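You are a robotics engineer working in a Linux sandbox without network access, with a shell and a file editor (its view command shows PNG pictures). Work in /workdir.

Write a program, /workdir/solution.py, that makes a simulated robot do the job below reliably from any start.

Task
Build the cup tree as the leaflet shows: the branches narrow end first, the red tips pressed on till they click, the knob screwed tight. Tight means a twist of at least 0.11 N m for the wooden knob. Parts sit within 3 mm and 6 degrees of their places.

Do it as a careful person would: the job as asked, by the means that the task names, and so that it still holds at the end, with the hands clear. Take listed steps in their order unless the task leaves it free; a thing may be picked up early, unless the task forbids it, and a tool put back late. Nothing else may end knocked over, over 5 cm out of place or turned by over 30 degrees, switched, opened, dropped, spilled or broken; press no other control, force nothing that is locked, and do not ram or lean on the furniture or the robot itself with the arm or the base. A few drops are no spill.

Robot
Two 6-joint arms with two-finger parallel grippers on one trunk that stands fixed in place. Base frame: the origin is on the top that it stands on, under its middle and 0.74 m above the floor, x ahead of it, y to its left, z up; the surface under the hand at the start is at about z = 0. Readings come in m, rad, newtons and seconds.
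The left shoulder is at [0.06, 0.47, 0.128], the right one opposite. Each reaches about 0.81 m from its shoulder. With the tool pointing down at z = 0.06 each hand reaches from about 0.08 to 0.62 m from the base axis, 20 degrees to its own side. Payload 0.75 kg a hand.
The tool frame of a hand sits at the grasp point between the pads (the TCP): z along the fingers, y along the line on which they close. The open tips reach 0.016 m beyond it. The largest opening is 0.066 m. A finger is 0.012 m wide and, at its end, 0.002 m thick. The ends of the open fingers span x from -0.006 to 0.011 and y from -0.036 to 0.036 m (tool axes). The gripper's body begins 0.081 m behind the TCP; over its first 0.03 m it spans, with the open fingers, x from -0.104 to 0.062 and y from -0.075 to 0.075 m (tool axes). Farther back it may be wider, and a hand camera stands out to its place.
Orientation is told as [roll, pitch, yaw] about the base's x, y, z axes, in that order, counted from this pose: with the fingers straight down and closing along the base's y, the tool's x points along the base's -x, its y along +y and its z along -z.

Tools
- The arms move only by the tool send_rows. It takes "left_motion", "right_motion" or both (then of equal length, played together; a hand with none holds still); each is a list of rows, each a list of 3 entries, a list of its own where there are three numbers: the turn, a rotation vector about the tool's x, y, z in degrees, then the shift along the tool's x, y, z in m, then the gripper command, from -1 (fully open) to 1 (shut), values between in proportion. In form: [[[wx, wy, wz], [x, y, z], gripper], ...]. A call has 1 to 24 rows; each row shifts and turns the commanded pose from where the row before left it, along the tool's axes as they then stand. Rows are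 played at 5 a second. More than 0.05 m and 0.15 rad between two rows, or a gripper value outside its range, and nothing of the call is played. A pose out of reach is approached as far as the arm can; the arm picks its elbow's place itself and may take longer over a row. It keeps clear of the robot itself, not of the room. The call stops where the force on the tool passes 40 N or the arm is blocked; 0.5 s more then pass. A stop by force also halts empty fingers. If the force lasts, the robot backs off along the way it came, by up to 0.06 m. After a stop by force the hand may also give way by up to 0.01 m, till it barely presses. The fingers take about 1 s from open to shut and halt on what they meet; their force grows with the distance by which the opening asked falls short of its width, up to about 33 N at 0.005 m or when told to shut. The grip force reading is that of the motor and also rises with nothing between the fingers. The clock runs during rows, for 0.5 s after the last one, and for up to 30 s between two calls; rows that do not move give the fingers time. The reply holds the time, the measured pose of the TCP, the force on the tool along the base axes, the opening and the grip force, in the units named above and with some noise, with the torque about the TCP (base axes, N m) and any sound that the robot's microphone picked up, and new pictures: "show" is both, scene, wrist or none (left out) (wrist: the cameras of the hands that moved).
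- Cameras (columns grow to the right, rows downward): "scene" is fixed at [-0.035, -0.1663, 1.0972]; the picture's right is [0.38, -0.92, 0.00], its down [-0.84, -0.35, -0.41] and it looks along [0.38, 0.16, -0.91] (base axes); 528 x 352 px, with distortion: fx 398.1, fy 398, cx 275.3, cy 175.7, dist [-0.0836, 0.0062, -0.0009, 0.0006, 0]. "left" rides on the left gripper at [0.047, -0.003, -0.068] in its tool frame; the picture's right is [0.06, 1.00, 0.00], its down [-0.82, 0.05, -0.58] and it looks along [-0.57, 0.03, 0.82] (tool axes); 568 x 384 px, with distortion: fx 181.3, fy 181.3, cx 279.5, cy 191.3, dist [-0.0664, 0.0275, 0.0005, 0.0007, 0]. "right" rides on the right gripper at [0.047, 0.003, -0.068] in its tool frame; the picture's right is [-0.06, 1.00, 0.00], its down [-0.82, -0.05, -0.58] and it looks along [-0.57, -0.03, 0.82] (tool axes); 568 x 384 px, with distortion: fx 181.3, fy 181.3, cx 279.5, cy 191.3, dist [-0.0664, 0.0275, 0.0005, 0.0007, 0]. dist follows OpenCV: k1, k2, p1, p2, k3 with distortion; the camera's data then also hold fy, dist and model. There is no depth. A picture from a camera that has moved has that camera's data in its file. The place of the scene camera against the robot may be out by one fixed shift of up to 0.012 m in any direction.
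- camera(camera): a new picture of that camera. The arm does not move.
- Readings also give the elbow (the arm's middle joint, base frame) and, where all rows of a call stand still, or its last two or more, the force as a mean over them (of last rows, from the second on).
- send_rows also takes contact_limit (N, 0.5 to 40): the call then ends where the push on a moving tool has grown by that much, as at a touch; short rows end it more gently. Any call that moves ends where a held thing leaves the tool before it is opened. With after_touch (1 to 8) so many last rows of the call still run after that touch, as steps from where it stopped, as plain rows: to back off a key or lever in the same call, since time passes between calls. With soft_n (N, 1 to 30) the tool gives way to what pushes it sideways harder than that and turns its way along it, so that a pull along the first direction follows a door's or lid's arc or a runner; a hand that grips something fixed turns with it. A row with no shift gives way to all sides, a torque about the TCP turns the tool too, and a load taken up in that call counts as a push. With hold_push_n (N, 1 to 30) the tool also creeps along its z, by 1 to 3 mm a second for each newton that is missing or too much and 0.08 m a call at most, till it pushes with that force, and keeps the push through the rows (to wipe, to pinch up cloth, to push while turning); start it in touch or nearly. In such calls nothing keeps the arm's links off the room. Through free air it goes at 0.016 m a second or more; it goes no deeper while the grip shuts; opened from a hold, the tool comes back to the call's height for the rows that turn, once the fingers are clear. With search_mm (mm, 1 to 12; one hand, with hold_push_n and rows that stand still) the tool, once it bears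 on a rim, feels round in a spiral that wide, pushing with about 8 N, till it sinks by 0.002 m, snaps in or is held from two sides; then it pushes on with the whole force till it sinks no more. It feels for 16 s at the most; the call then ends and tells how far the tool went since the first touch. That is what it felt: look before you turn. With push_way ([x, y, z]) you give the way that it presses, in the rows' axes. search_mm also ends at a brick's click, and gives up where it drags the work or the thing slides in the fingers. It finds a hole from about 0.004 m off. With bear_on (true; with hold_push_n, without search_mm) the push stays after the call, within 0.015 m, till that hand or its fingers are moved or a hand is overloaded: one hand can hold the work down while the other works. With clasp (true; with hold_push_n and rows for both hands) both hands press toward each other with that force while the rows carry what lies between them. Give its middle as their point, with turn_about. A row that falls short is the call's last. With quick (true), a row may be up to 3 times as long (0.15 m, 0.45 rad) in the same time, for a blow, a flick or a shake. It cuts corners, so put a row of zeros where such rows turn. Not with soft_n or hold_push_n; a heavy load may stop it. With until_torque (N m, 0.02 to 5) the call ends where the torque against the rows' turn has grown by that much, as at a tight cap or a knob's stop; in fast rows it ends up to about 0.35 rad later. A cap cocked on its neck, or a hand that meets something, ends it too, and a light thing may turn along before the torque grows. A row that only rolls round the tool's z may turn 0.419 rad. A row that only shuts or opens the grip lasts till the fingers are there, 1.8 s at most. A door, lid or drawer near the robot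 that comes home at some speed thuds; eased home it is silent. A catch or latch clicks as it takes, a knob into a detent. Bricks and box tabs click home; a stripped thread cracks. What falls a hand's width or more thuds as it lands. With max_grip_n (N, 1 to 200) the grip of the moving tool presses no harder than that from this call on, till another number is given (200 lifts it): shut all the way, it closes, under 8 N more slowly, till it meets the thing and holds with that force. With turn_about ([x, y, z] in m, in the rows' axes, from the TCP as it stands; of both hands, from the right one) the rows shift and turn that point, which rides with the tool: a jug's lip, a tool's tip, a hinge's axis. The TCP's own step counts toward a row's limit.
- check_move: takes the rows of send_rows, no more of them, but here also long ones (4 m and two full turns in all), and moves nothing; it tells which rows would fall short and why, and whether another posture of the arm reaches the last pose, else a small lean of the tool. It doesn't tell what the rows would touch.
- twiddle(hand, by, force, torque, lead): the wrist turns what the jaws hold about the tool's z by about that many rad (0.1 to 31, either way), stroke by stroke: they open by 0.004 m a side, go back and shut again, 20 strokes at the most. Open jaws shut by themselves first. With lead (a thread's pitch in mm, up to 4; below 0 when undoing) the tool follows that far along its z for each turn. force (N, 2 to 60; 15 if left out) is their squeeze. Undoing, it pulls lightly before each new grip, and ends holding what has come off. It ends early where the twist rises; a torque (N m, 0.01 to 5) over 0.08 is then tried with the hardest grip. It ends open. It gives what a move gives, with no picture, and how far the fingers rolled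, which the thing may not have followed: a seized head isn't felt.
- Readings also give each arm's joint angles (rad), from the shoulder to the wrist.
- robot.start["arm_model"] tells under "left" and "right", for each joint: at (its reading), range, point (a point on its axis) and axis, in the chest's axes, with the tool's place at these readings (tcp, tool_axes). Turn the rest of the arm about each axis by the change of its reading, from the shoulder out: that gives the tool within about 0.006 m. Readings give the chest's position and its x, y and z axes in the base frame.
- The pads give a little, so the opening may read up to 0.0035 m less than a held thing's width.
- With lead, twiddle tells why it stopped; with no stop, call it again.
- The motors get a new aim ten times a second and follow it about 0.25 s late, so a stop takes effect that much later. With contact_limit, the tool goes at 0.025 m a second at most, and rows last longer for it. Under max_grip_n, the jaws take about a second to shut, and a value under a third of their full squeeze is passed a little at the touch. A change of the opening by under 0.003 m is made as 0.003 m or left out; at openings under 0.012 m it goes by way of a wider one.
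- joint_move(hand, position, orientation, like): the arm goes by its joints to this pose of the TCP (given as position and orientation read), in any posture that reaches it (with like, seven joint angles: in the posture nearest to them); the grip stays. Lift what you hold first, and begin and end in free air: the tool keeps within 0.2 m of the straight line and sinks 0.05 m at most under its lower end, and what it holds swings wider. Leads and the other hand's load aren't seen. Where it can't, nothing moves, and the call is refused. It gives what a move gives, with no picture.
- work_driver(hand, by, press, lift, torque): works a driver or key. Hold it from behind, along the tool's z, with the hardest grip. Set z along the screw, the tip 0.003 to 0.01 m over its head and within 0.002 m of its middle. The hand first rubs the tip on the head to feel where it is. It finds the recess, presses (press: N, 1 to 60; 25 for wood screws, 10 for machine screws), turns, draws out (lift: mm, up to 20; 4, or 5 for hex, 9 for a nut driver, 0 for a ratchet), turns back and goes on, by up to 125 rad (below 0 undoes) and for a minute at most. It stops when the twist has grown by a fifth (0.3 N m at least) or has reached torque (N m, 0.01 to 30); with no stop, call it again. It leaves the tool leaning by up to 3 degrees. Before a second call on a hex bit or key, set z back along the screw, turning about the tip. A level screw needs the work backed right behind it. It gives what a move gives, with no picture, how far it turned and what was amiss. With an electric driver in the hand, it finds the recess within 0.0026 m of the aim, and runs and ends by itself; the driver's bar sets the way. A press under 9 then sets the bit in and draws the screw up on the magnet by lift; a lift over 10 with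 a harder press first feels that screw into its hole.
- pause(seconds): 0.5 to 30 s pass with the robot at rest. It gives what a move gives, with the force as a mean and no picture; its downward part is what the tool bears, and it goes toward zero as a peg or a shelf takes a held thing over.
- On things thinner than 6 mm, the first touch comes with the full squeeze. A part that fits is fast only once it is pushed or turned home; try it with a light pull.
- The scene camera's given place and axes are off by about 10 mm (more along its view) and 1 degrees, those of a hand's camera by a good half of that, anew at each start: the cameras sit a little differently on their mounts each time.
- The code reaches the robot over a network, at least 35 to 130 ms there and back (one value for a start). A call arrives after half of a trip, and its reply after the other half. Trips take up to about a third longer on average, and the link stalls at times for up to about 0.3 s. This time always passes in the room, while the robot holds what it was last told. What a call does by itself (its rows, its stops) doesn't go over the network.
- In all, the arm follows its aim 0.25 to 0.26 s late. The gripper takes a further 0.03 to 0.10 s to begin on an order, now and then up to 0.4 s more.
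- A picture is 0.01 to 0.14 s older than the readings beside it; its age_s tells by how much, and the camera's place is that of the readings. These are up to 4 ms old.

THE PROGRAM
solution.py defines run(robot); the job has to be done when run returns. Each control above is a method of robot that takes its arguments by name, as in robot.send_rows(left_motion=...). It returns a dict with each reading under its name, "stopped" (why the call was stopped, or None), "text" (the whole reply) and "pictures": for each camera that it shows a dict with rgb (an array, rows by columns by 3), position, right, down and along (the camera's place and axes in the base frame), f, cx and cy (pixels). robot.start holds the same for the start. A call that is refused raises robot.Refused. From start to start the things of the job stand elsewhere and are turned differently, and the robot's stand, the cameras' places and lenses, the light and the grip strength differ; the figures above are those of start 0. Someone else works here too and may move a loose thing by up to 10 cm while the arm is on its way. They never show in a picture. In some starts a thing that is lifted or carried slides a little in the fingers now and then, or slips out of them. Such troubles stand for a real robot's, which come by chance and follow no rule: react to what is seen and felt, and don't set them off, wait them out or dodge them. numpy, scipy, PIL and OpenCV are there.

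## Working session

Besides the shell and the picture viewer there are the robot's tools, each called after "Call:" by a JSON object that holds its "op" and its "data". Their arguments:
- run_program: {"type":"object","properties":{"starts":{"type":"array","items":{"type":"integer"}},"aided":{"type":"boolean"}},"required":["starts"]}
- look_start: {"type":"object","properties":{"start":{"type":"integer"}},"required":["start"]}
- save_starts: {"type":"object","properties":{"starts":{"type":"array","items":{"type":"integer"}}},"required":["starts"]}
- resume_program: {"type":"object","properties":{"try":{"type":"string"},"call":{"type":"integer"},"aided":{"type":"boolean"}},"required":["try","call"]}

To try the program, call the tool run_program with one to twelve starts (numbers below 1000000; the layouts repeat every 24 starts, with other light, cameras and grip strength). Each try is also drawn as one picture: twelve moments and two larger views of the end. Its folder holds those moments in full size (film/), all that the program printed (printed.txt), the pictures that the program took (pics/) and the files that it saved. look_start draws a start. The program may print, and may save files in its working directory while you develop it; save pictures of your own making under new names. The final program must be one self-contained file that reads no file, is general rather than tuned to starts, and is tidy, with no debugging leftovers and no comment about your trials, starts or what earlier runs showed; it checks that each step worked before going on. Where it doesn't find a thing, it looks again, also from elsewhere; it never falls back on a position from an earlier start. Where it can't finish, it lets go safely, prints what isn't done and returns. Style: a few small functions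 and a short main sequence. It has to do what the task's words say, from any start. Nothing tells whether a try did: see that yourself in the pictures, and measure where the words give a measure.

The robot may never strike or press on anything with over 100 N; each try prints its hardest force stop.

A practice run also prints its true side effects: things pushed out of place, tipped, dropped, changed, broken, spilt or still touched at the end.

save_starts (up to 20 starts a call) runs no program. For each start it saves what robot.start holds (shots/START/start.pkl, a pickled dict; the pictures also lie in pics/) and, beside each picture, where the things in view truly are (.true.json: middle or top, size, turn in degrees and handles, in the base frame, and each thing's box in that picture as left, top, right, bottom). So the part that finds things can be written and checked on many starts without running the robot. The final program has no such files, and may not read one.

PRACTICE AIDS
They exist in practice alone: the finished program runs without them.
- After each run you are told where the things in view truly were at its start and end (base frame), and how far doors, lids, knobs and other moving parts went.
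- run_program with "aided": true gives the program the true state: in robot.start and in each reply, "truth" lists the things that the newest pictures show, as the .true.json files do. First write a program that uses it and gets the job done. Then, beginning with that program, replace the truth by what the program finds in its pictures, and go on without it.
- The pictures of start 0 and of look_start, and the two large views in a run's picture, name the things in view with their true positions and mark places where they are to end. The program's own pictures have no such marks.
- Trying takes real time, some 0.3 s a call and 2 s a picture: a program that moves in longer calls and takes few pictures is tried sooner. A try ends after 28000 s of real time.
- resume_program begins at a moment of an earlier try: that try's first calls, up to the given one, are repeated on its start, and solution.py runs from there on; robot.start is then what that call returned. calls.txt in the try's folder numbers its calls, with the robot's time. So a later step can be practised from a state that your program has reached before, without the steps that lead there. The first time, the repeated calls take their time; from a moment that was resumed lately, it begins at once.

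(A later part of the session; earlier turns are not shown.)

```bash
cd /workdir && cat src/f_plan.py src/g_bench.py
```

```text
# ------------------------------------------------------------- finding a way

# Spheres (x, y, z, radius) that cover the gripper's body, and those of one finger.
BODY_SPHERES = np.array(
    [(x, y, -0.103, 0.024) for x in (-0.035, 0, 0.036) for y in (-0.053, -0.018, 0.018, 0.053)]
    + [(x, y, z, 0.027) for x in (-0.08, -0.055) for y in (-0.02, 0.02) for z in (-0.106, -0.135, -0.16)]
    + [(0.045, 0, -0.085, 0.022), (0, 0, -0.145, 0.055), (0, 0, -0.2, 0.048)])
FINGER_SPHERES = np.array([(0.0015, 0.002, 0.013, 0.004), (0.0065, 0.002, 0.013, 0.004), (0.003, 0.004, 0.005, 0.007),
                           (0.002, 0.005, -0.005, 0.01), (0, 0.007, -0.018, 0.014), (-0.002, 0.01, -0.037, 0.02),
                           (-0.002, 0.012, -0.06, 0.026)])
JOINT_WEIGHT = np.array([0.45, 0.45, 0.35, 0.16, 0.2, 0.1])
ROOM = 0.022


class Space:
    """The room that one arm has among obstacles, with this opening and what the hand holds."""

    def __init__(self, arm, obstacles, opening, carried=()):
        self.arm, self.obstacles = arm, obstacles
        fingers = [(FINGER_SPHERES + [0, opening / 2, 0, 0]) * [1, side, 1, 1] for side in (-1, 1)]
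        self.spheres = np.vstack([BODY_SPHERES, *fingers, *carried])

    def clearance(self, postures):
        """The least distance to the table or an obstacle for each posture."""
        elbow, wrist, p, R = self.arm.links(np.atleast_2d(postures))
        links = [elbow + (wrist - elbow) * t for t in (0, 0.2, 0.4, 0.6, 0.8)]
        centres = np.concatenate([p[:, None] + self.spheres[:, :3] @ R.transpose(0, 2, 1), np.stack(links, 1)], 1)
        radii = np.r_[self.spheres[:, 3], [0.048] * len(links)]
        gaps = [centres[..., 2]] + [thing.distance(centres) for thing in self.obstacles]
        return (np.min(gaps, 0) - radii).min(1)

    def room(self, poses):
        """Postures for a run of poses and the least clearance on it; -1 where the arm is not at ease."""
        postures = self.arm.through(poses)
        return postures, self.clearance(postures).min() if self.arm.ease(postures) > 0.04 else -1

    def route(self, start, goal):
        """The corners of a short clear way between two postures."""
        ends = np.array([start, goal])
        slack = np.minimum(self.clearance(ends) - 0.002, ROOM)

        def clear(a, b):
            line = np.linspace(a, b, 2 + int(norm((b - a) * JOINT_WEIGHT) / 0.01))
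            from_ends = np.linalg.norm((line[:, None] - ends) * JOINT_WEIGHT, axis=2)
            needed = np.minimum((slack + 0.15 * from_ends).min(1), ROOM)
            return self.arm.ease(line) > min(self.arm.ease(ends), 0.03) - 0.02 and (self.clearance(line) > needed).all()

        if clear(start, goal):
            return [goal]
        for spread in (0.25, 0.5, 0.8) * 3:
            nodes = np.vstack([ends, self._waypoints(ends, spread)])
            length = np.linalg.norm((nodes[:, None] - nodes) * JOINT_WEIGHT, axis=2) + 0.02
            checked = set()
            for _ in range(150):
                way, before = [1], dijkstra(length, indices=0, return_predecessors=True)[1]
                while way[0] > 0:
                    way.insert(0, before[way[0]])
                if way[0] < 0:
                    break
                for i, j in zip(way, way[1:]):
                    if (i, j) not in checked and not clear(nodes[i], nodes[j]):
                        length[i, j] = length[j, i] = 0
                        break
                    checked.add((i, j))
                else:
                    return list(nodes[way[1:]])
        raise Trouble("no clear way for the arm")

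    def _waypoints(self, ends, spread):
        backed = [self.arm.joints(pose + far * unit(way)) for pose in map(self.arm.tool, ends)
                  for way in (Z, -pose.z, *RNG.normal(0.5 * Z, 1, (3, 3))) for far in (0.03, 0.07, 0.13)]
        between = ends[0] + RNG.random((80, 1)) * (ends[1] - ends[0]) + spread * RNG.normal(size=(80, 6))
        nodes = np.array([q for q in backed + list(between) if self.arm.ease(q) > 0.03] + [ends[0]])
        return nodes[self.clearance(nodes) > ROOM / 2][:55]


def viewpoint(hand, target, distance, side, tilt, roll=0.0):
    """A tool pose whose camera has the target in the part of its picture that the fingers leave free."""
    R = about(2, side) @ about(1, tilt + np.pi) @ about(2, roll - np.pi / 2)
    return Pose(target - distance * R[:, 2], R @ about(0, -0.4)) @ hand.camera.inv


def vantages(hand, space, target, distance, most_tilt=0.9):
    """Postures with a view of the target from about this distance, those from right above first."""
    tries = RNG.uniform([0.9 * distance, -np.pi, 0, -0.3], [1.25 * distance, np.pi, most_tilt, 0.3], (1500, 4))
    postures = [hand.arm.joints(viewpoint(hand, target, *t)) for t in tries[np.argsort(tries[:, 2])]]
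    postures = np.array([q for q in postures if hand.arm.ease(q) > 0.1]).reshape(-1, 6)
    return postures[space.clearance(postures) > ROOM] if len(postures) else postures


Way = collections.namedtuple("Way", "merit spin tool postures roomy")


def best_way(space, target, hold, offsets, spins, liking=lambda tool, q: 0):
    """The best spin about the target's axis with which a tool that holds a part like this can bring it to
    each of these offsets from the target; None if there is none."""
    ways = []
    for spin in spins:
        tool = target.spun(spin) @ hold.inv
        postures, room = space.room([tool + offset for offset in offsets])
        if room > 0:
            ease = space.arm.ease(postures)
            merit = 100 * min(room, 0.012) + 4 * min(ease, 0.3) + liking(tool, postures[-1])
            ways.append(Way(merit, spin, tool, postures, room > 0.005 and ease > 0.15))
    return max(ways, key=lambda way: way.merit, default=None)


# ----------------------------------------------------------------- the bench

HOME = np.array([0, -0.33, 1.59, 0, 1.9, 0])
ALL_THINGS = Block(Pose([0.5, 0, 0]), [1, 2, 0.54])
LOW_THINGS = Block(Pose([0.5, 0, 0]), [1, 2, 0.06])
SURVEY_POINTS = np.array([[0.44, 0.34, 0], [0.44, 0.1, 0], [0.46, -0.18, 0], [0.17, -0.03, 0], [0.17, 0.22, 0]])


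class Bench:
    """The hands, and what is known of the things on the table and of the job's progress."""

    def __init__(self, robot):
        self.hand, self.helper = Hand(robot, "left"), Hand(robot, "right")
        self.stand = self.first_place = self.holder = None
        self.leaflets, self.loose = [], []
        self.branches, self.tips, self.knob = {}, {}, None
        self.clicked, self.awkward, self.tight = set(), set(), False

    @property
    def tree(self):
        """The shape of the stand with what is on it, in the stand's frame."""
        parts = [*self.branches.values(), *self.tips.values(), self.knob]
        return STAND + [rod for part in parts if part for rod in part.rods]

    def surroundings(self, but=None):
        """All obstacles apart from the tree."""
        things = ROBOT + [Block(pose @ LEAFLET, LEAFLET_SIZE) for pose in self.leaflets]
        things += [Block(self.holder + HOLDER_SIZE * Z / 2, HOLDER_SIZE)] if self.holder else []
        return things + [rod for part in self.loose if part is not but for rod in part.rods]

    def obstacles(self, but=None):
        return self.surroundings(but) + placed(self.tree, self.stand)

    def travel(self, hand, posture, obstacles=None):
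        carried = hand.part.spheres if hand.part else ()
        space = Space(hand.arm, (obstacles or self.obstacles()) + [LOW_THINGS], hand.opening, carried)
        if not hand.follow(space.route(hand.aim, posture)):
            raise Trouble("the %s arm was stopped on its way" % hand.side)

    def fly(self, hand, posture):
        """Travel above all that may stand on the table, once the hand is up there."""
        low = self.stand and open_air(hand).clearance(hand.q)[0] < 0
        self.travel(hand, posture, self.obstacles() if low else ROBOT + [ALL_THINGS])

    def park(self, hand):
        if norm(hand.q - HOME) > 0.1:
            self.fly(hand, HOME)


def open_air(hand):
    return Space(hand.arm, ROBOT + [ALL_THINGS], FULL_OPENING, hand.part.spheres if hand.part else ())


def overview(bench, hand, point, distance):
    """A picture of a point on the table, taken from above all things."""
    postures = vantages(hand, open_air(hand), point, distance)
    if not len(postures):
        return []
    bench.fly(hand, min(postures[:max(8, len(postures) // 2)], key=lambda q: abs(q[5])))
    return [hand.look()]


def look_round(bench, hand, point, count):
    """Pictures of a point from postures that differ as much as they can."""
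    for distance in (0.28, 0.34, 0.42):
        postures = vantages(hand, open_air(hand), point, distance)
        if len(postures) > 20:
            break
    chosen, views = [hand.q], []
    for _ in range(min(count, len(postures))):
        apart = np.linalg.norm((postures[:, None] - chosen) * [1, 1, 1, 1, 1, 0.4], axis=2).min(1)
        chosen.append(postures[np.argmax(apart)])
    chosen = chosen[1:]
    while chosen:
        bench.fly(hand, chosen.pop(np.argmin([norm((q - hand.q) * JOINT_WEIGHT) for q in chosen])))
        views.append(hand.look())
    return views


def survey(bench):
    """Look the table over and find all things. The first time, the stand serves to correct the arm."""
    hand = bench.hand
    bench.park(bench.helper)
    views = [view for point in SURVEY_POINTS for view in overview(bench, hand, point, 0.43)]
    rough = spot_stand(views, Chart((0.3, 0.05), 0.45, 0.005))
    if rough is None:
        raise Trouble("the stand is not to be seen")
    views += look_round(bench, hand, rough @ STAND_MIDDLE, 6)
    if hand.calibrated:
        expected, bench.stand = bench.stand, locate_tree(bench, views, rough, np.pi)
        if norm(bench.stand.p - expected.p) > 0.025:
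            bench.first_place = Pose(bench.first_place.p + bench.stand.p - expected.p, bench.first_place.R)
        check_tree(bench, views)
    else:
        bench.stand = bench.first_place = calibrate(hand, views, rough)
    find_things(bench, views)


def call_helper(bench):
    """Correct the right arm by the stand too, so that both arms agree on where things are."""
    helper, arm = bench.helper, bench.helper.arm
    seen = calibrate(helper, look_round(bench, helper, bench.stand @ STAND_MIDDLE, 9), bench.stand)
    twist = wrap(bench.stand.yaw - seen.yaw, np.pi)
    arm.offsets[0] += arm.mirror * twist
    arm.shoulder = arm.shoulder + bench.stand.p - seen.turned(about(2, twist), arm.shoulder).p
    dbg('helper', deg(twist), mm(arm.shoulder))  #D


def locate_tree(bench, views, rough, doubt):
    """The stand's pose, from a rough place and a yaw within `doubt` of that known."""
    guess = Pose(rough.p, bench.stand.R)
    guess = Fit([(view, ROUND_STAND, ()) for view in views], guess, guess.p, freedom([0.01 * X, 0.01 * Y]), (16, 6)).pose
    guess = best_yaw(views, bench.tree[len(ROUND_STAND):], guess, np.arange(-doubt, doubt, 0.06))
    fit = Fit([(view, bench.tree, ()) for view in views], guess, guess.p, freedom([0.003 * X, 0.003 * Y], [0.05 * Z]), (6,))
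    dbg('locate', round(fit.match, 2), mm(fit.pose.p), deg(fit.pose.yaw))  #D
    if fit.match < 0.4:
        raise Trouble("the stand is not where it should be")
    return fit.pose


def fit_in_socket(sights, k):
    """Fit the branch in socket k, which has some play there, to (view, blockers) in the stand's frame."""
    seat = BRANCH_SEATS[k]
    free = freedom([*0.0004 * np.eye(3), 0.002 * seat.z], [0.04 * seat.R[:, 0], 0.015 * seat.R[:, 1]])
    return Fit([(view, BRANCH.shape[1:], STAND + blockers) for view, blockers in sights], seat, seat @ (SOCKET_DEPTH / 2 * Z), free)


def shows_colour(views, likeness, point):
    """Whether most of the pictures have a colour at this point."""
    pixels = [(view, view.project(point[None, None])) for view in views]
    scores = [likeness(sample(tint(view), uv)).item() for view, uv in pixels if view.shows(uv[0])[0]]
    dbg('colour', np.round(np.sort(scores), 1))  #D
    return len(scores) > 0 and np.median(scores) > 0.4


def check_tree(bench, views):
    """Bring what is known of the tree up to date with the pictures."""
    local = [(view.moved_to(bench.stand.inv @ view.pose), []) for view in views]
    fits = [fit_in_socket(local, k) for k in range(4)]
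    dbg('tree', [round(float(fit.match), 2) for fit in fits])  #D
    bench.branches = {k: Part(BRANCH, fit.pose) for k, fit in enumerate(fits) if fit.match > 0.5}
    tips = {k: Part(TIP, branch.pose @ BRANCH_END @ Pose(-TIP_DEPTH * Z)) for k, branch in bench.branches.items()}
    bench.tips = {k: tip for k, tip in tips.items() if shows_colour(views, redness, bench.stand @ tip.middle)}
    bench.clicked &= set(bench.tips)
    on_top = shows_colour(views, woodiness, bench.stand @ ((STUD_TOP + 0.017) * Z))
    bench.knob, bench.tight = (Part(KNOB, KNOB_SEAT), bench.tight) if on_top else (None, False)


def on_table(views, kind, pose):
    """Fit an upright part's place on the table."""
    return Fit([(view, kind.shape, ()) for view in views], pose, pose.p, freedom([0.004 * X, 0.004 * Y]), (5,))


def find_things(bench, views):
    bench.leaflets = spot_leaflets(views, TABLE)

    def in_the_open(pose):
        behind = [leaflet.inv @ pose.p for leaflet in bench.leaflets]
        return pose.p[0] > -0.03 and not any(x > 0 and abs(y) < 0.21 + 1.5 * x for x, y, _ in behind)

    holders = [pose for pose in spot_holders(views, TABLE) if in_the_open(pose)]
    row = [rod for slot in SLOTS for rod in placed(BRANCH.shape, slot)]
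    bench.holder, bench.loose = (holders or [None])[0], []
    if bench.holder:
        rough = Fit([(view, row, ()) for view in views], bench.holder, bench.holder.p, freedom([0.002 * X, 0.002 * Y], [0.02 * Z]), (4,)).pose
        fits = [on_table(views, BRANCH, rough @ slot) for slot in SLOTS]
        dbg('branches', [round(float(f.match), 2) for f in fits])  #D
        bench.loose += [Part(BRANCH, fit.pose) for fit in fits if fit.match > 0.4]
    tips = [pose for pose in spot_tips(views, TABLE) if in_the_open(pose)]
    bench.loose += [Part(TIP, pose) for pose in tips[:4 - len(bench.tips)]]
    knobs = [on_table(views, KNOB, pose) for pose in spot_knobs(views, TABLE) if in_the_open(pose)]
    if knobs and not bench.knob:
        bench.loose.append(Part(KNOB, max(knobs, key=lambda fit: fit.match).pose))
    dbg('found', [(p.kind.name[:3], *np.round(p.pose.p[:2], 3).tolist()) for p in bench.loose], [np.round(p.p[:2], 2).tolist() for p in bench.leaflets])  #D
```

```bash
cd /workdir && cat src/h_pick.py src/j_knob.py src/z_main.py src/dev.py ex/main.py ex/knob.py
```

```text
# ------------------------------------------------- picking up and putting down

LEAN = np.radians(20)
LEANS = np.radians([20, 35, -20, 50, -35])
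ALL_ROUND = np.radians(np.arange(0, 360, 10))
FIRM_HOLD = freedom([0.0015 * X, 0.0007 * Y, 0.0015 * Z], [0.006 * X, 0.025 * Y, 0.006 * Z])
SLID_HOLD = freedom([0.004 * X, 0.0007 * Y, 0.004 * Z], [0.006 * X, 0.1 * Y, 0.006 * Z])


def leaning(kind, lean=LEAN):
    """A hold (the part's pose in the tool's frame) that leans the part's lower end into the camera's sight."""
    return Pose(PAD, about(1, lean + np.pi)) @ Pose(-kind.grasp * Z)


def on_roll_axis(hand, grasp):
    """A hold that keeps a thing's axis on that of the wrist's last joint."""
    return hand.arm.bias.inv @ Pose((PAD[2] + grasp) * Z, about(1, np.pi))


def usual_hold(hand, kind):
    return on_roll_axis(hand, kind.grasp) if kind is KNOB else leaning(kind)


def way_to_take(bench, hand, part, hold):
    space = Space(hand.arm, bench.obstacles(but=part), part.kind.width + 0.019)

    def liking(tool, q):
        headroom = space.room([tool + 0.08 * Z, tool + 0.105 * Z, tool + 0.13 * Z])[1]
        return 30 * np.clip(headroom, 0, ROOM) - 0.1 * abs(q[5]) - 0.2 * abs(q[3])

    return best_way(space, part.pose, hold, [0.06 * Z, 0.03 * Z, 0.003 * Z], ALL_ROUND, liking)


def pick(bench, hand, part, hold):
    """Take a loose part, looking at it on the way down, and lift it."""
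    kind, way = part.kind, way_to_take(bench, hand, part, hold)
    if way is None:
        raise Trouble("the %s hand cannot get at the %s" % (hand.side, kind.name))
    hand.set_opening(kind.width + 0.019)
    bench.travel(hand, way.postures[0])
    others = [rod for other in bench.loose if other is not part for rod in other.rods]
    for height in (0.06, 0.025):
        hand.settle(part.pose.spun(way.spin) @ hold.inv + height * Z, within=0.003)
        fit = Fit([(hand.look(), kind.shape, others)], part.pose, part.pose @ (kind.grasp * Z),
                  freedom([0.005 * X, 0.005 * Y, 0.001 * Z], [0.005 * X, 0.005 * Y]), (16, 5))
        dbg('see', kind.name, round(fit.match, 2), fit.count, mm(fit.pose.p - part.pose.p))  #D
        if fit.match < 0.4:
            raise Trouble("the %s is not where it was" % kind.name)
        part.pose = part.pose + (fit.pose @ (kind.grasp * Z) - part.pose @ (kind.grasp * Z)) * [1, 1, 0]
    hand.settle(part.pose.spun(way.spin) @ hold.inv)
    hand.set_opening(0)
    dbg('grip', hand.opening, 'spin', deg(way.spin), round(way.merit, 2))  #D
    if abs(hand.opening - kind.width) > 0.003:
        raise Trouble("the fingers did not close on the %s" % kind.name)
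    bench.loose.remove(part)
    part.pose = hand.pose.inv @ part.pose
    part.guess, part.views, hand.part = part.pose + (hold.p - part.pose.p) * Y, [], part
    rise(hand, 0.03)
    rise(hand, 0.04)
    check_hold(hand, hand.look())


def rise(hand, height):
    if not hand.shift(height * Z, 0.012):
        raise Trouble("the %s hand was stopped as it rose" % hand.side)


def check_hold(hand, view):
    """Measure anew how the part lies in the fingers."""
    part = hand.part
    sight = (view.moved_to(hand.camera), part.kind.shape, ())
    firm, slid = Fit([sight], part.pose, PAD, 0.3 * FIRM_HOLD, (2,)), Fit([sight], part.pose, PAD, SLID_HOLD, (24, 8))
    if slid.match > firm.match + 0.1:
        part.guess, part.views = slid.pose, []
    part.views.append(sight)
    fit = Fit(part.views, part.guess, PAD, FIRM_HOLD, (6,))
    dbg('hold', *np.round([firm.match, slid.match, fit.match], 2), len(part.views), mm(fit.pose.p), mm(slid.pose.p - fit.pose.p), deg(np.arctan2(-fit.pose.z[0], -fit.pose.z[2])))  #D
    part.pose = fit.pose


def let_go(hand, back):
    """Open the fingers round what they hold and draw them back."""
    width, hand.part = hand.opening, None
    hand.set_opening(width + 0.016)
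    hand.shift(back, 0.012)


def put_down(bench, hand, places):
    """Stand the held part on the table, at the first of these places that the hand can get to."""
    part = hand.part
    space = Space(hand.arm, bench.obstacles(), part.kind.width + 0.016)
    ways = ((place, best_way(space, place, part.pose, [0.05 * Z, 0.003 * Z], ALL_ROUND, lambda tool, q: -0.1 * norm(q - hand.q)))
            for place in places)
    place, way = next(((place, way) for place, way in ways if way and way.roomy), (None, None))
    if way is None:
        raise Trouble("there is no place to put the %s down" % part.kind.name)
    bench.travel(hand, way.postures[0])
    check_hold(hand, hand.look())
    above = place.spun(way.spin) @ part.pose.inv + 0.005 * Z
    hand.creep(above, -Z, part.pose.p)
    hand.nudge(above + -hand.feed(above, -Z, 0.012, 0.003) * Z)
    part.pose = (hand.pose @ part.pose).upright
    bench.loose.append(part)
    let_go(hand, 0.06 * Z)


def free_places(bench, part, hand):
    """Clear places for a part that this hand reaches and where the left hand can take it well, the best first."""
    points = Chart((0.27, 0.2), 0.33, 0.03).points.reshape(-1, 3)
    room = np.min([thing.distance(points + 0.01 * Z) for thing in bench.obstacles()], 0)
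    room = np.minimum(room, np.linalg.norm(points - bench.stand.p, axis=1) - 0.13)
    reach = np.max([np.linalg.norm((points - h.arm.shoulder)[:, :2], axis=1) for h in (hand, bench.hand)], 0)
    cost = 3 * np.maximum(0.07 - room, 0) + 3 * np.maximum(reach - 0.52, 0) + 0.1 * np.linalg.norm(points - hand.pose.p, axis=1)
    for k in [k for k in np.argsort(cost) if room[k] > 0.02 and 0.05 < points[k, 0] < 0.5][:60]:
        way = way_to_take(bench, bench.hand, Part(part.kind, Pose(points[k])), usual_hold(bench.hand, part.kind))
        if way and way.roomy:
            yield Pose(points[k])


def ways_to_bring(bench, part):
    """For each hand and lean with which a part can be taken at all: merit, hand, lean."""
    for hand, lean in itertools.product((bench.hand, bench.helper), LEANS):
        way = way_to_take(bench, hand, part, leaning(part.kind, lean))
        if way:
            yield way.merit - 2 * abs(lean - LEAN) - 0.4 * (hand is bench.helper), hand, lean


def bring(bench, part):
    """Move a part that is far off, or close to the tree, to where the left hand can take it in the usual way."""
    _, hand, lean = max(ways_to_bring(bench, part), key=lambda way: way[0], default=(0, None, 0))
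    dbg('bring', hand and hand.side, deg(lean))  #D
    if hand is None:
        raise Trouble("neither hand can get at the %s" % part.kind.name)
    if hand is bench.helper:
        bench.park(bench.hand)
        if not hand.calibrated:
            call_helper(bench)
    pick(bench, hand, part, leaning(part.kind, lean))
    put_down(bench, hand, free_places(bench, part, hand))
    bench.park(bench.helper)


def fetch(bench, kind):
    """Take a loose part of this kind into the left hand, unless it holds one."""
    hand, hold = bench.hand, usual_hold(bench.hand, kind)
    if hand.part:
        return
    parts = [part for part in bench.loose if part.kind is kind]
    if not parts:
        raise Trouble("no loose %s is to be seen" % kind.name)
    ways = [way_to_take(bench, hand, part, hold) for part in parts]
    merits = [way.merit if way else -9 for way in ways]
    part = parts[np.argmax(merits)]
    if max(merits) < 0.6:
        bring(bench, part)
    pick(bench, hand, part, hold)


# ------------------------------------------------------------------ the knob

THREAD_PITCH, THREAD_LEAD_IN, STROKE = 0.00125, 0.003, 2.8
SEATING_TORQUE, TIGHT_TORQUE, FINAL_TORQUE = 0.12, 0.2, 0.32
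KNOB_OPENING = 0.048


def way_to_screw(bench, stand, hold):
    space = over_post(bench, KNOB_OPENING)
    return best_way(space, stand @ KNOB_SEAT, hold, [0.03 * Z, 0 * Z], ALL_ROUND, lambda tool, q: -0.2 * abs(q[5] - 2.4))


def ready_stand(bench):
    """Put the stand back as it stood, or as near to that as lets the hand turn a knob on it."""
    hand, home = bench.hand, bench.first_place
    inwards = unit((hand.arm.shoulder - home.p) * [1, 1, 0])
    for shift in np.arange(0, 0.15, 0.005):
        top = (home + shift * inwards) @ KNOB_SEAT + 0.03 * Z
        if hand.arm.ease(hand.arm.joints(top.spun(bearing(inwards) - home.yaw) @ usual_hold(hand, KNOB).inv)) > 0.07:
            return move_stand(bench, home + shift * inwards, 0.005 if shift else 0.015)


def twist(hand):
    """The torque with which the hand turns against what it holds."""
    return -np.array(hand.reply[hand.side + "_wrist_torque"]) @ hand.pose.z


def start_knob(bench):
    """Set the knob on the stud and give it a first turn. A light pull tells whether the thread has taken."""
    hand = bench.hand
    fetch(bench, KNOB)
    way = way_to_screw(bench, bench.stand, hand.part.pose)
    if way is None:
        raise Trouble("the knob cannot be brought to the post")

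    def is_on(mouth):
        dbg('knob sunk', mm(sunk(hand, mouth)), np.round(hand.force, 1))  #D
        first, pressed = hand.aim[5], hand.aim
        hand.roll(-STROKE, 0.3, touching=True, until_torque=SEATING_TORQUE)
        dbg('turned', mm(sunk(hand, mouth)), np.round(hand.force, 1), round(twist(hand), 2), round(hand.q[5], 2))  #D
        start = hand.pose
        risen = hand.feed(start, Z, 0.004, 0.004)
        dbg('risen', mm(risen))  #D
        if risen >= 0.004:
            hand.roll(first, 0.3)
        else:
            hand.nudge(start)
        return risen < 0.004

    slide_on(bench, way, lambda view, stand: Pose(stand @ (STUD_TOP * Z), bench.stand.R), ENGAGED, is_on)
    bench.knob = Part(KNOB, Pose((STUD_TOP - THREAD_LEAD_IN) * Z))
    let_go(hand, 0.02 * Z)


def see_knob(bench):
    """Look at the knob on the post. Returns the point of it that the pads are to take."""
    view, stand = see_stand(bench)
    guess = stand @ bench.knob.pose
    fit = Fit([(view, KNOB.shape, ())], guess, guess.p, freedom([0.002 * X, 0.002 * Y, 0.003 * Z]), (10, 4))
    dbg('knob', round(fit.match, 2), fit.count, mm(stand.inv @ fit.pose.p))  #D
    if fit.match < 0.4 or not shows_colour([view], woodiness, fit.pose @ (KNOB.grasp * Z)):
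        raise Trouble("the knob is not on the post")
    bench.knob.pose = Pose((stand.inv @ fit.pose.p) * Z)
    return fit.pose @ (KNOB.grasp * Z)


def final_twist(hand):
    """Turn on in small steps until the twist is ample. Returns the highest twist."""
    twists = []
    while len(twists) < 10 and max(twists, default=0) < FINAL_TORQUE and hand.aim[5] > JOINT_LOW[5] + 0.05:
        hand.roll(hand.aim[5] - 0.025, 0.025, touching=True)
        twists.append(twist(hand))
    dbg('twists', np.round(twists, 2), round(hand.q[5], 2))  #D
    return max(twists, default=0)


def tighten_knob(bench):
    """Screw the knob down stroke by stroke, with a new grip for each, until it is tight."""
    hand, hold = bench.hand, usual_hold(bench.hand, KNOB)
    way = way_to_screw(bench, bench.stand, hold)
    if way is None:
        raise Trouble("the hand cannot get at the knob")
    hand.set_opening(KNOB_OPENING)
    bench.travel(hand, way.postures[0])
    grasp = see_knob(bench)
    hand.settle(way.tool + (grasp - way.tool @ hold @ (KNOB.grasp * Z)))
    for _ in range(14):
        hand.roll(STROKE, 0.4)
        hand.set_opening(0)
        if abs(hand.opening - KNOB.width) > 0.004:
            raise Trouble("the fingers did not close on the knob")
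        seated = not hand.roll(0.3 - STROKE, 0.3, touching=True, until_torque=SEATING_TORQUE)
        dbg('stroke', seated, mm(hand.pose @ hold @ (KNOB.grasp * Z) - grasp), np.round(hand.force, 1), round(twist(hand), 2), round(hand.q[5], 2), hand.opening)  #D
        bench.tight = seated and final_twist(hand) > TIGHT_TORQUE
        if bench.tight:
            hand.roll(hand.q[5], 0.1)
            let_go(hand, 0.03 * Z)
            see_knob(bench)  #D
            return
        hand.set_opening(KNOB_OPENING)
        hand.shift(-THREAD_PITCH * (STROKE - hand.q[5]) / (2 * np.pi) * Z)
    raise Trouble("the knob does not get tight")


# ------------------------------------------------------------------- the job

ALL_SOCKETS = set(range(4))


def left_to_do(bench):
    jobs = [(4 - len(bench.branches), "%d of the branches not in"), (4 - len(bench.clicked), "%d of the red tips not pressed on")]
    return [words % count for count, words in jobs if count] + ["the knob not tight"] * (not bench.tight)


def build(bench):
    while len(bench.branches) < 4:
        fit_branch(bench, next_socket(bench, BRANCH, ALL_SOCKETS - set(bench.branches)))
    while len(bench.clicked) < 4:
        k = next_socket(bench, TIP, ALL_SOCKETS - bench.clicked)
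        if k not in bench.tips:
            fit_tip(bench, k)
        if k not in bench.clicked:
            press_tip(bench, k)
    if not bench.knob:
        ready_stand(bench)
        start_knob(bench)
    tighten_knob(bench)


def back_off(bench):
    """Draw the hands back from what they were working on."""
    for hand in (bench.hand, bench.helper):
        if open_air(hand).clearance(hand.q)[0] < 0:
            if not hand.part:
                hand.set_opening(min(hand.opening + 0.012, FULL_OPENING))
            hand.shift(0.03 * unit(Z - hand.pose.z), 0.01)


def run(robot):
    bench = Bench(robot)
    for _ in range(5):
        try:
            survey(bench)
            if not left_to_do(bench):
                break
            build(bench)
        except Trouble as trouble:
            print("Trouble:", trouble)
            dbg("Trouble:", trouble)  #D
            back_off(bench)
    bench.park(bench.hand)
    print("Not done: " + ", ".join(left_to_do(bench)) if left_to_do(bench) else "The cup tree is built.")


# ---- dev only
import pickle
np.set_printoptions(suppress=True, linewidth=200)
SH=[]
def mm(v,k=1): return np.round(1000*np.asarray(v),k)
def deg(v): return np.round(np.degrees(v),1)
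def truth(r,name): return [t for t in r.get('truth',[]) if name in t['name']]
def notes(r): return [l for l in r['text'].split('\n') if not any(l.startswith(a) for a in('time','left_','right_','chest','left joints','right joints','stops so far'))]
class Spy:
    def __init__(s,robot): s.r=robot; s.start=robot.start; s.Refused=robot.Refused; s.last=robot.start; s.n=0; s.tag=''; s.truth=robot.start.get('truth',[]); s.moves=[]; SPY[0]=s
    def __getattr__(s,name):
        def call(**k):
            r=getattr(s.r,name)(**k); s.n+=1
            if name=='camera':
                s.truth=r.get('truth',[]); SH.append((f'{s.tag}#{s.n}',k['camera'],{**{a:b for a,b in s.last.items() if a!='pictures'},**r}))
            elif name!='check_move':
                s.last=r; t=notes(r)
                if t: dbg('   NOTE',name,[x[:230] for x in t])
            return r
        return call
def save(extra=None):
    pickle.dump(SH,open('shots.pkl','wb')); pickle.dump(extra,open('log.pkl','wb'))
def frame(z,xhint):
    z=unit(z); y=unit(np.cross(z,xhint)); return np.c_[np.cross(y,z),y,z]
def sph(az,tilt): az,tilt=np.radians([az,tilt]); return np.array([np.sin(tilt)*np.cos(az),np.sin(tilt)*np.sin(az),np.cos(tilt)])
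def viewpose(target,az,tilt,dist,row=150):
    v=-sph(az,tilt); R=frame(v,sph(az,tilt+90))@about(1,np.arctan2(0.57,0.82)+np.arctan((row-191)/181.))
    return Pose(np.asarray(target)-v*dist-R@[0.047,0,-0.068],R)
def jump(h,goal): return h.play(h.arc(h.arm.joints(h.aim),h.arm.joints(goal)))
def draw(view,shape,pose,blockers=(),box=(190,0,190,260),sc=3,img=None):
    x,y,w,h=box
    if img is None:
        img=cv2.resize(view.rgb[y:y+h,x:x+w,::-1],None,fx=sc,fy=sc,interpolation=cv2.INTER_CUBIC); img=(255*(np.clip(img,0,255)/255.)**0.7).astype(np.uint8)
    for q in (outline(view,shape,pose,blockers)[1]-[x,y]+.5)*sc-.5: cv2.circle(img,tuple(int(round(a)) for a in q),1,(0,0,255),-1)
    return img
MOVES=[]
def _hook():
    old=Hand.play
    def play(h,postures,**k):
        ok=old(h,postures,**k); MOVES.append((h.side,h.reply['time'],h.aim.copy(),h.q.copy(),np.r_[h.force,h.reply[h.side+'_wrist_torque']],ok,dict(k))); return ok
    Hand.play=play
_hook()
def save(extra=None):
    pickle.dump(SH,open('shots.pkl','wb')); pickle.dump(extra,open('log.pkl','wb')); pickle.dump(MOVES,open('moves.pkl','wb'))
def resumed(robot):
    robot=Spy(robot); r=robot.pause(seconds=.5); robot.start={**r,'pictures':{s:robot.camera(camera=s)['pictures'][s] for s in('left','right')}}; return robot

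SPY=[None]
LOG=open('dbg.txt','a')
def dbg(*a):
    s=SPY[0]
    if s: print(f'[{s.n}]',*a,file=LOG,flush=True)
    else: print(*a)
SEEN=[]
def _hook2():
    global see_stand
    old=see_stand
    def see_stand(bench,*a,**k):
        h=bench.hand; before=bench.stand
        try: return old(bench,*a,**k)
        finally: SEEN.append(dict(i=len(SH)-1,camera=(h.camera.p,h.camera.R),offsets=h.arm.offsets.copy(),bias=(h.arm.bias.p,h.arm.bias.R),part=h.part and (h.part.kind.name,h.part.pose.p,h.part.pose.R),stand=(before.p,before.R),first=(bench.first_place.p,bench.first_place.R),branches={k:(b.pose.p,b.pose.R) for k,b in bench.branches.items()}))
_hook2()
def save(extra=None):
    for n,v in dict(shots=SH,log=extra,moves=MOVES,seen=SEEN).items(): pickle.dump(v,open(n+'.pkl','wb'))
def dump_things(things): return [('B',t.pose.p,t.pose.R,t.size) if isinstance(t,Block) else ('R',t.start,t.end,t.radius) for t in things]
def load_things(L): return [Block(Pose(t[1],t[2]),t[3]) if t[0]=='B' else Rod(*t[1:]) for t in L]
def _hook3():
    old=Space.route
    def route(s,a,b):
        try: return old(s,a,b)
        except Trouble:
            pickle.dump((s.arm.mirror,s.arm.offsets,s.arm.bias.p,s.arm.bias.R,s.spheres,dump_things(s.obstacles),a,b),open('route.pkl','wb')); raise
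    Space.route=route
_hook3()
_run=run
def run(robot):
    import traceback
    robot=Spy(robot)
    try: _run(robot)
    except Exception: t=traceback.format_exc(); dbg(t); print(t.strip().split('\n')[-1])
    finally: save()
def run(robot):
    import traceback
    robot=Spy(robot)
    try:
        bench=Bench(robot); survey(bench); ready_stand(bench); start_knob(bench); tighten_knob(bench)
    except Exception: t=traceback.format_exc(); dbg(t); print(t.strip().split('\n')[-1])
    finally: save()
```

```bash
cd /workdir && cat src/i_build.py
```

```text
# ------------------------------------------------------------------ the stand

NEAR_STAND = freedom([0.003 * X, 0.003 * Y, 0.0004 * Z], [0.006 * X, 0.006 * Y, 0.02 * Z])
POST_GRASP, POST_WIDTH = 0.188, 0.0214


def see_stand(bench):
    """Look at the stand from where the hand is. Returns the picture and the stand's pose as it shows there."""
    hand, guess = bench.hand, bench.stand
    view = hand.look()
    blockers = placed(bench.tree[len(STAND):], guess)
    if hand.part:
        check_hold(hand, view)
        blockers += placed(hand.part.rods, hand.pose)
    fit = Fit([(view, STAND, blockers)], guess, guess @ STAND_MIDDLE, NEAR_STAND)
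    dbg('stand', round(fit.match, 2), fit.count, mm(fit.pose @ STAND_MIDDLE - guess @ STAND_MIDDLE), deg(rotvec(fit.pose.R @ guess.R.T)))  #D
    if fit.match < 0.45:
        raise Trouble("the stand is not where it was")
    bench.stand = Pose(fit.pose @ STAND_MIDDLE, fit.pose.R).upright
    return view, fit.pose


def over_post(bench, opening):
    """The hand's room for work on the top of the post."""
    sides = [rod for part in [*bench.branches.values(), *bench.tips.values()] for rod in part.rods]
    return Space(bench.hand.arm, bench.surroundings() + placed(STAND[-4:] + sides, bench.stand), opening)


def way_to_post(bench, shift, angle):
    """How to take the post for this shift and turn: the hold and the way. A post too far off for
    upright fingers is taken with leaning ones; these can only shift it."""
    leaned = [Pose(PAD, about(1, lean + np.pi)) @ Pose(-POST_GRASP * Z) for lean in (-0.3, 0.3, -0.6, 0.6)]
    for hold in [on_roll_axis(bench.hand, POST_GRASP)] + leaned:
        way = best_way(over_post(bench, 0.044), bench.stand, hold, [0.03 * Z, 0 * Z, shift + 0.015 * Z], ALL_ROUND,
                       lambda tool, q: -abs(q[5] + angle / 2))
        if way:
            return hold, way
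    raise Trouble("the hand cannot get at the post")


def move_stand(bench, goal, within=0.015):
    """Take the stand by its post, take up its weight, and turn and shift it to the goal."""
    hand = bench.hand
    for _ in range(4):
        angle = wrap(goal.yaw - bench.stand.yaw)
        if abs(angle) < 0.14 and norm(goal.p - bench.stand.p) < within:
            return
        hold, way = way_to_post(bench, goal.p - bench.stand.p, angle)
        hand.set_opening(0.044)
        bench.travel(hand, way.postures[0])
        grasp = see_stand(bench)[1] @ (POST_GRASP * Z)
        hand.settle(Pose(grasp - POST_GRASP * Z, bench.stand.R).spun(way.spin) @ hold.inv, within=0.0012)
        hand.set_opening(0)
        if abs(hand.opening - POST_WIDTH) > 0.004:
            raise Trouble("the fingers did not close on the post")
        rest, start = hand.aimed, hand.pose
        while hand.pose.p[2] < start.p[2] + 0.002 and hand.aimed.p[2] < rest.p[2] + 0.02:
            rise(hand, 0.004)
        lift = hand.aimed.p[2] - rest.p[2]
        dbg('lifted', mm(hand.pose.p - start.p), mm(lift), np.round(hand.force, 1), hand.opening, 'angle', deg(angle), 'shift', mm(goal.p - bench.stand.p), np.round(hand.q, 2))  #D
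        hand.shift(goal.p - bench.stand.p, 0.006)
        if hand.pose.z[2] < -0.99:
            hand.roll(np.clip(hand.aim[5] + angle, -2.9, 2.9), 0.15)
        hand.shift(-lift * Z, 0.004)
        carried = hand.pose @ start.inv @ bench.stand
        bench.stand = Pose(carried @ (POST_GRASP * Z), carried.R).upright
        let_go(hand, 0.03 * Z)
        dbg('expect', mm(bench.stand.p), deg(bench.stand.yaw))  #D
        bench.stand = locate_tree(bench, [hand.look()], bench.stand, 0.2 + 0.4 * abs(angle))
        bench.awkward.clear()
    raise Trouble("the stand does not go where it should")


# ------------------------------------------------------ the branches and tips

SPINS = np.radians(np.arange(130, 231, 10))
SPOTS = np.array([(x, y, 0) for x in np.arange(-4, 4.1, 0.25) for y in np.arange(-4, 4.1, 0.25)]) / 1000
ENGAGED = 0.006
STEEPER = np.radians(16)
FINGER_END = Pose([0.004, 0, 0.017], about(1, np.pi))
JOINT_STIFFNESS = np.array([200, 200, 200, 40, 20, 20])


def around_socket(bench, stand, k, opening):
    """The hand's room for work at socket k, with the stand like this."""
    others = [part for parts in (bench.branches, bench.tips) for j, part in parts.items() if j != k]
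    return Space(bench.hand.arm, bench.surroundings() + placed(STAND + [rod for part in others for rod in part.rods], stand), opening)


def way_to_fit(bench, stand, kind, k, hold):
    """The best way to bring a part held like this to its place at socket k."""
    mouth, depth = (stand @ SOCKETS[k], SOCKET_DEPTH) if kind is BRANCH else (stand @ BRANCH_SEATS[k] @ BRANCH_END, TIP_DEPTH)
    return best_way(around_socket(bench, stand, k, kind.width + 0.016), mouth, hold, np.outer([0.03, 0, -depth - 0.002], mouth.z),
                    SPINS, lambda tool, q: -4 * (tool.z[2] + 0.9))


def way_to_press(bench, stand, k):
    """The best way to press on the tip of branch k with shut fingers. They press more steeply than the
    branch runs, which keeps the stand from tipping or sliding."""
    target = Pose(stand @ TIP_SEATS[k] @ (TIP.length * Z), (stand @ SOCKETS[k]).R @ about(1, STEEPER))
    return best_way(around_socket(bench, stand, k, 0), target, FINGER_END, np.outer([0.025, 0, -0.006], target.z), ALL_ROUND,
                    lambda tool, q: 0.5 * tool.R[:, 0] @ target.R[:, 0])


def handy_sockets(bench, stand, kind, sockets):
    """Those of the sockets that the hand can serve well with the stand like this: socket to merit."""
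    ways = {k: way_to_fit(bench, stand, kind, k, leaning(kind)) for k in sockets}
    return {k: way.merit for k, way in ways.items()
            if way and way.roomy and way.merit > 1.6 and (kind is BRANCH or way_to_press(bench, stand, k))}


def next_socket(bench, kind, sockets):
    """One of these sockets that the hand can serve, a lower one first, after turning the stand if need be."""
    handy = handy_sockets(bench, bench.stand, kind, sockets - bench.awkward)
    if not handy:
        turned = [bench.first_place.spun(yaw) for yaw in np.radians(np.arange(0, 360, 15))]
        merits = np.array([sum(handy_sockets(bench, stand, kind, sockets).values()) for stand in turned])
        steady = merits + 0.3 * (np.roll(merits, 1) + np.roll(merits, -1))
        steady[0] += 1.6 * (kind is TIP)
        steady[[abs(wrap(stand.yaw - bench.stand.yaw)) < 0.4 for stand in turned]] = 0
        dbg('yaws', np.round(merits, 1))  #D
        move_stand(bench, turned[np.argmax(steady * (merits > 0))])
        handy = handy_sockets(bench, bench.stand, kind, sockets)
    if not handy:
        raise Trouble("the hand cannot get at the sockets that are left")
    dbg('handy', {k: round(float(m), 2) for k, m in handy.items()})  #D
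    return max(handy, key=lambda k: handy[k] - k % 2)


def see_branch(bench, view, stand, k, sights):
    """Fit the branch in socket k to this picture and the earlier sights of it. Returns its pose."""
    hand = bench.hand
    sights.append((view.moved_to(stand.inv @ view.pose), placed(hand.part.rods, stand.inv @ hand.pose) if hand.part else []))
    fit = fit_in_socket(sights, k)
    dbg('branch', k, round(fit.match, 2), fit.count, 'foot', mm(BRANCH_SEATS[k].inv @ fit.pose.p), 'end', mm(BRANCH_SEATS[k].inv @ (fit.pose @ (0.09 * Z))))  #D
    if fit.match < 0.5:
        raise Trouble("the branch is not in its socket")
    bench.branches[k] = Part(BRANCH, fit.pose)
    return stand @ fit.pose


def line_up(bench, way, locate):
    """Bring the held part close before its place, by sight. `locate` gives that place's mouth from
    a picture and the stand's pose in it. Returns the mouth."""
    hand = bench.hand
    mouth = locate(*see_stand(bench))
    hand.settle((mouth @ Pose(0.01 * Z)).spun(way.spin) @ hand.part.pose.inv, hand.part.pose.p, 0.002)
    return locate(*see_stand(bench))


def peck(hand, mouth, spin, depth):
    """Feed the held part into the mouth to this depth, or until it meets something.
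    Returns where its end has got to, in the mouth's frame."""
    hold, gap = hand.part.pose, 0.0025
    start = (mouth @ Pose(gap * Z)).spun(spin) @ hold.inv
    hand.creep(start, -mouth.z, hold.p)
    dbg('crept', mm(mouth.inv @ (hand.pose @ hold.p)))  #D
    gone = hand.feed(start, -mouth.z, gap + min(depth, ENGAGED), 0.0035)
    if gone >= gap + ENGAGED:
        gone = hand.feed(start, -mouth.z, gap + depth - 0.0015, 0.006, gone)
    end = mouth.inv @ (hand.pose @ hold.p)
    dbg('peck', mm(end))  #D
    return end


def nearness(a, b, width):
    return np.exp(-0.5 * ((a - b) ** 2).sum(-1) / width ** 2)


def slide_on(bench, way, locate, depth, is_on):
    """Bring the held part to its place and slide it in or on, until `is_on` says so of the mouth.
    After each meeting with a rim, it is tried at the spot that is then the likeliest."""
    hand, chance = bench.hand, nearness(SPOTS, 0, 0.0015)
    bench.travel(hand, way.postures[0])
    for attempt in range(12):
        if attempt % 3 == 0:
            mouth = line_up(bench, way, locate)
        spot = SPOTS[np.argmax(nearness(SPOTS[:, None], SPOTS, 0.001) @ chance)]
        dbg('spot', mm(spot))  #D
        end = spot + peck(hand, mouth @ Pose(spot), way.spin, depth)
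        if is_on(mouth):
            return
        chance *= 1 - 0.85 * nearness(SPOTS, end * [1, 1, 0], 0.0012)
        hand.steer(hand.pose + (0.009 - end[2]) * mouth.z, touching=True)
    hand.shift(0.025 * mouth.z)
    raise Trouble("the %s does not go on" % hand.part.kind.name)


def sunk(hand, mouth):
    """How far the held part's end is past the mouth."""
    return -(mouth.inv @ (hand.pose @ hand.part.pose.p))[2]


def take_for(bench, kind, k):
    """Fetch a part for socket k. Returns the way to it with the part as it then lies in the fingers."""
    hand = bench.hand
    fetch(bench, kind)
    way = way_to_fit(bench, bench.stand, kind, k, hand.part.pose)
    if way is None:
        bench.awkward.add(k)
        raise Trouble("the %s cannot be brought to its place as it is held" % kind.name)
    return way


def fit_branch(bench, k):
    hand = bench.hand
    slide_on(bench, take_for(bench, BRANCH, k), lambda view, stand: stand @ SOCKETS[k], SOCKET_DEPTH,
             lambda mouth: sunk(hand, mouth) > ENGAGED - 0.001)
    let_go(hand, -0.035 * hand.pose.z)
    see_branch(bench, *see_stand(bench), k, [])


def fit_tip(bench, k):
    hand, sights = bench.hand, []

    def is_on(mouth):
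        if sunk(hand, mouth) > ENGAGED - 0.001:
            check_hold(hand, hand.look())
        if (hand.pose @ hand.part.pose).z @ mouth.z < 0.97:
            hand.shift(0.03 * mouth.z)
            raise Trouble("the red tip has turned in the fingers")
        return sunk(hand, mouth) > ENGAGED - 0.001

    way = take_for(bench, TIP, k)
    hand.heard = []
    slide_on(bench, way, lambda view, stand: see_branch(bench, view, stand, k, sights) @ BRANCH_END, TIP_DEPTH, is_on)
    bench.tips[k] = Part(TIP, bench.stand.inv @ hand.pose @ hand.part.pose)
    if "snap" in hand.heard:
        bench.clicked.add(k)
    let_go(hand, -0.03 * hand.pose.z)


def see_tip(bench, k):
    """Look at the tip on branch k. Returns the middle of its top."""
    view, stand = see_stand(bench)
    guess = stand @ bench.tips[k].pose
    free = freedom([0.002 * guess.R[:, 0], 0.002 * guess.R[:, 1], 0.002 * guess.z], 0.02 * guess.R.T[:2])
    fit = Fit([(view, TIP.shape, ())], guess, guess.p, free, (10, 4))
    dbg('tip', k, round(fit.match, 2), fit.count, mm((stand @ TIP_SEATS[k]).inv @ fit.pose.p))  #D
    if fit.match < 0.5 or not shows_colour([view], redness, fit.pose @ (TIP.length / 2 * Z)):
        raise Trouble("the red tip is not on its branch")
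    bench.tips[k].pose = stand.inv @ fit.pose
    return fit.pose @ (TIP.length * Z)


def press_tip(bench, k):
    """Press on the tip, ever harder, until it clicks."""
    hand, way = bench.hand, way_to_press(bench, bench.stand, k)
    if way is None:
        bench.awkward.add(k)
        raise Trouble("the hand cannot press that tip")
    hand.set_opening(0)
    bench.travel(hand, way.postures[0])
    push, upward = way.tool.z, bench.stand.R @ SOCKETS[k].R[:, 0]

    def before(top, gap):
        return way.tool + (top + 0.001 * upward - gap * push - way.tool @ FINGER_END.p)

    hand.settle(before(see_tip(bench, k), 0.011), FINGER_END.p, 0.002)
    start = before(see_tip(bench, k), 0.003)
    hand.creep(start, push, FINGER_END.p)
    hand.heard = []
    hand.feed(start, push, 0.014, 0.003)
    rest, give = hand.aim, hand.arm.torques(hand.q, FINGER_END.p, push) / JOINT_STIFFNESS
    for newtons in (10, 15, 20, 25, 30, 35, 40, 45):
        if "snap" in hand.heard or not hand.play([rest + newtons * give], touching=True):
            break
        dbg('  press', newtons, mm((hand.pose @ FINGER_END.p - start @ FINGER_END.p) @ (bench.stand @ SOCKETS[k]).R), np.round(hand.force @ (bench.stand @ SOCKETS[k]).R, 1), hand.heard)  #D
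    hand.slide(start + -0.022 * push, 0.01)
    see_tip(bench, k)
    bench.clicked.add(k)
    dbg('CLICK' if "snap" in hand.heard else 'NO CLICK', k, newtons)  #D
```

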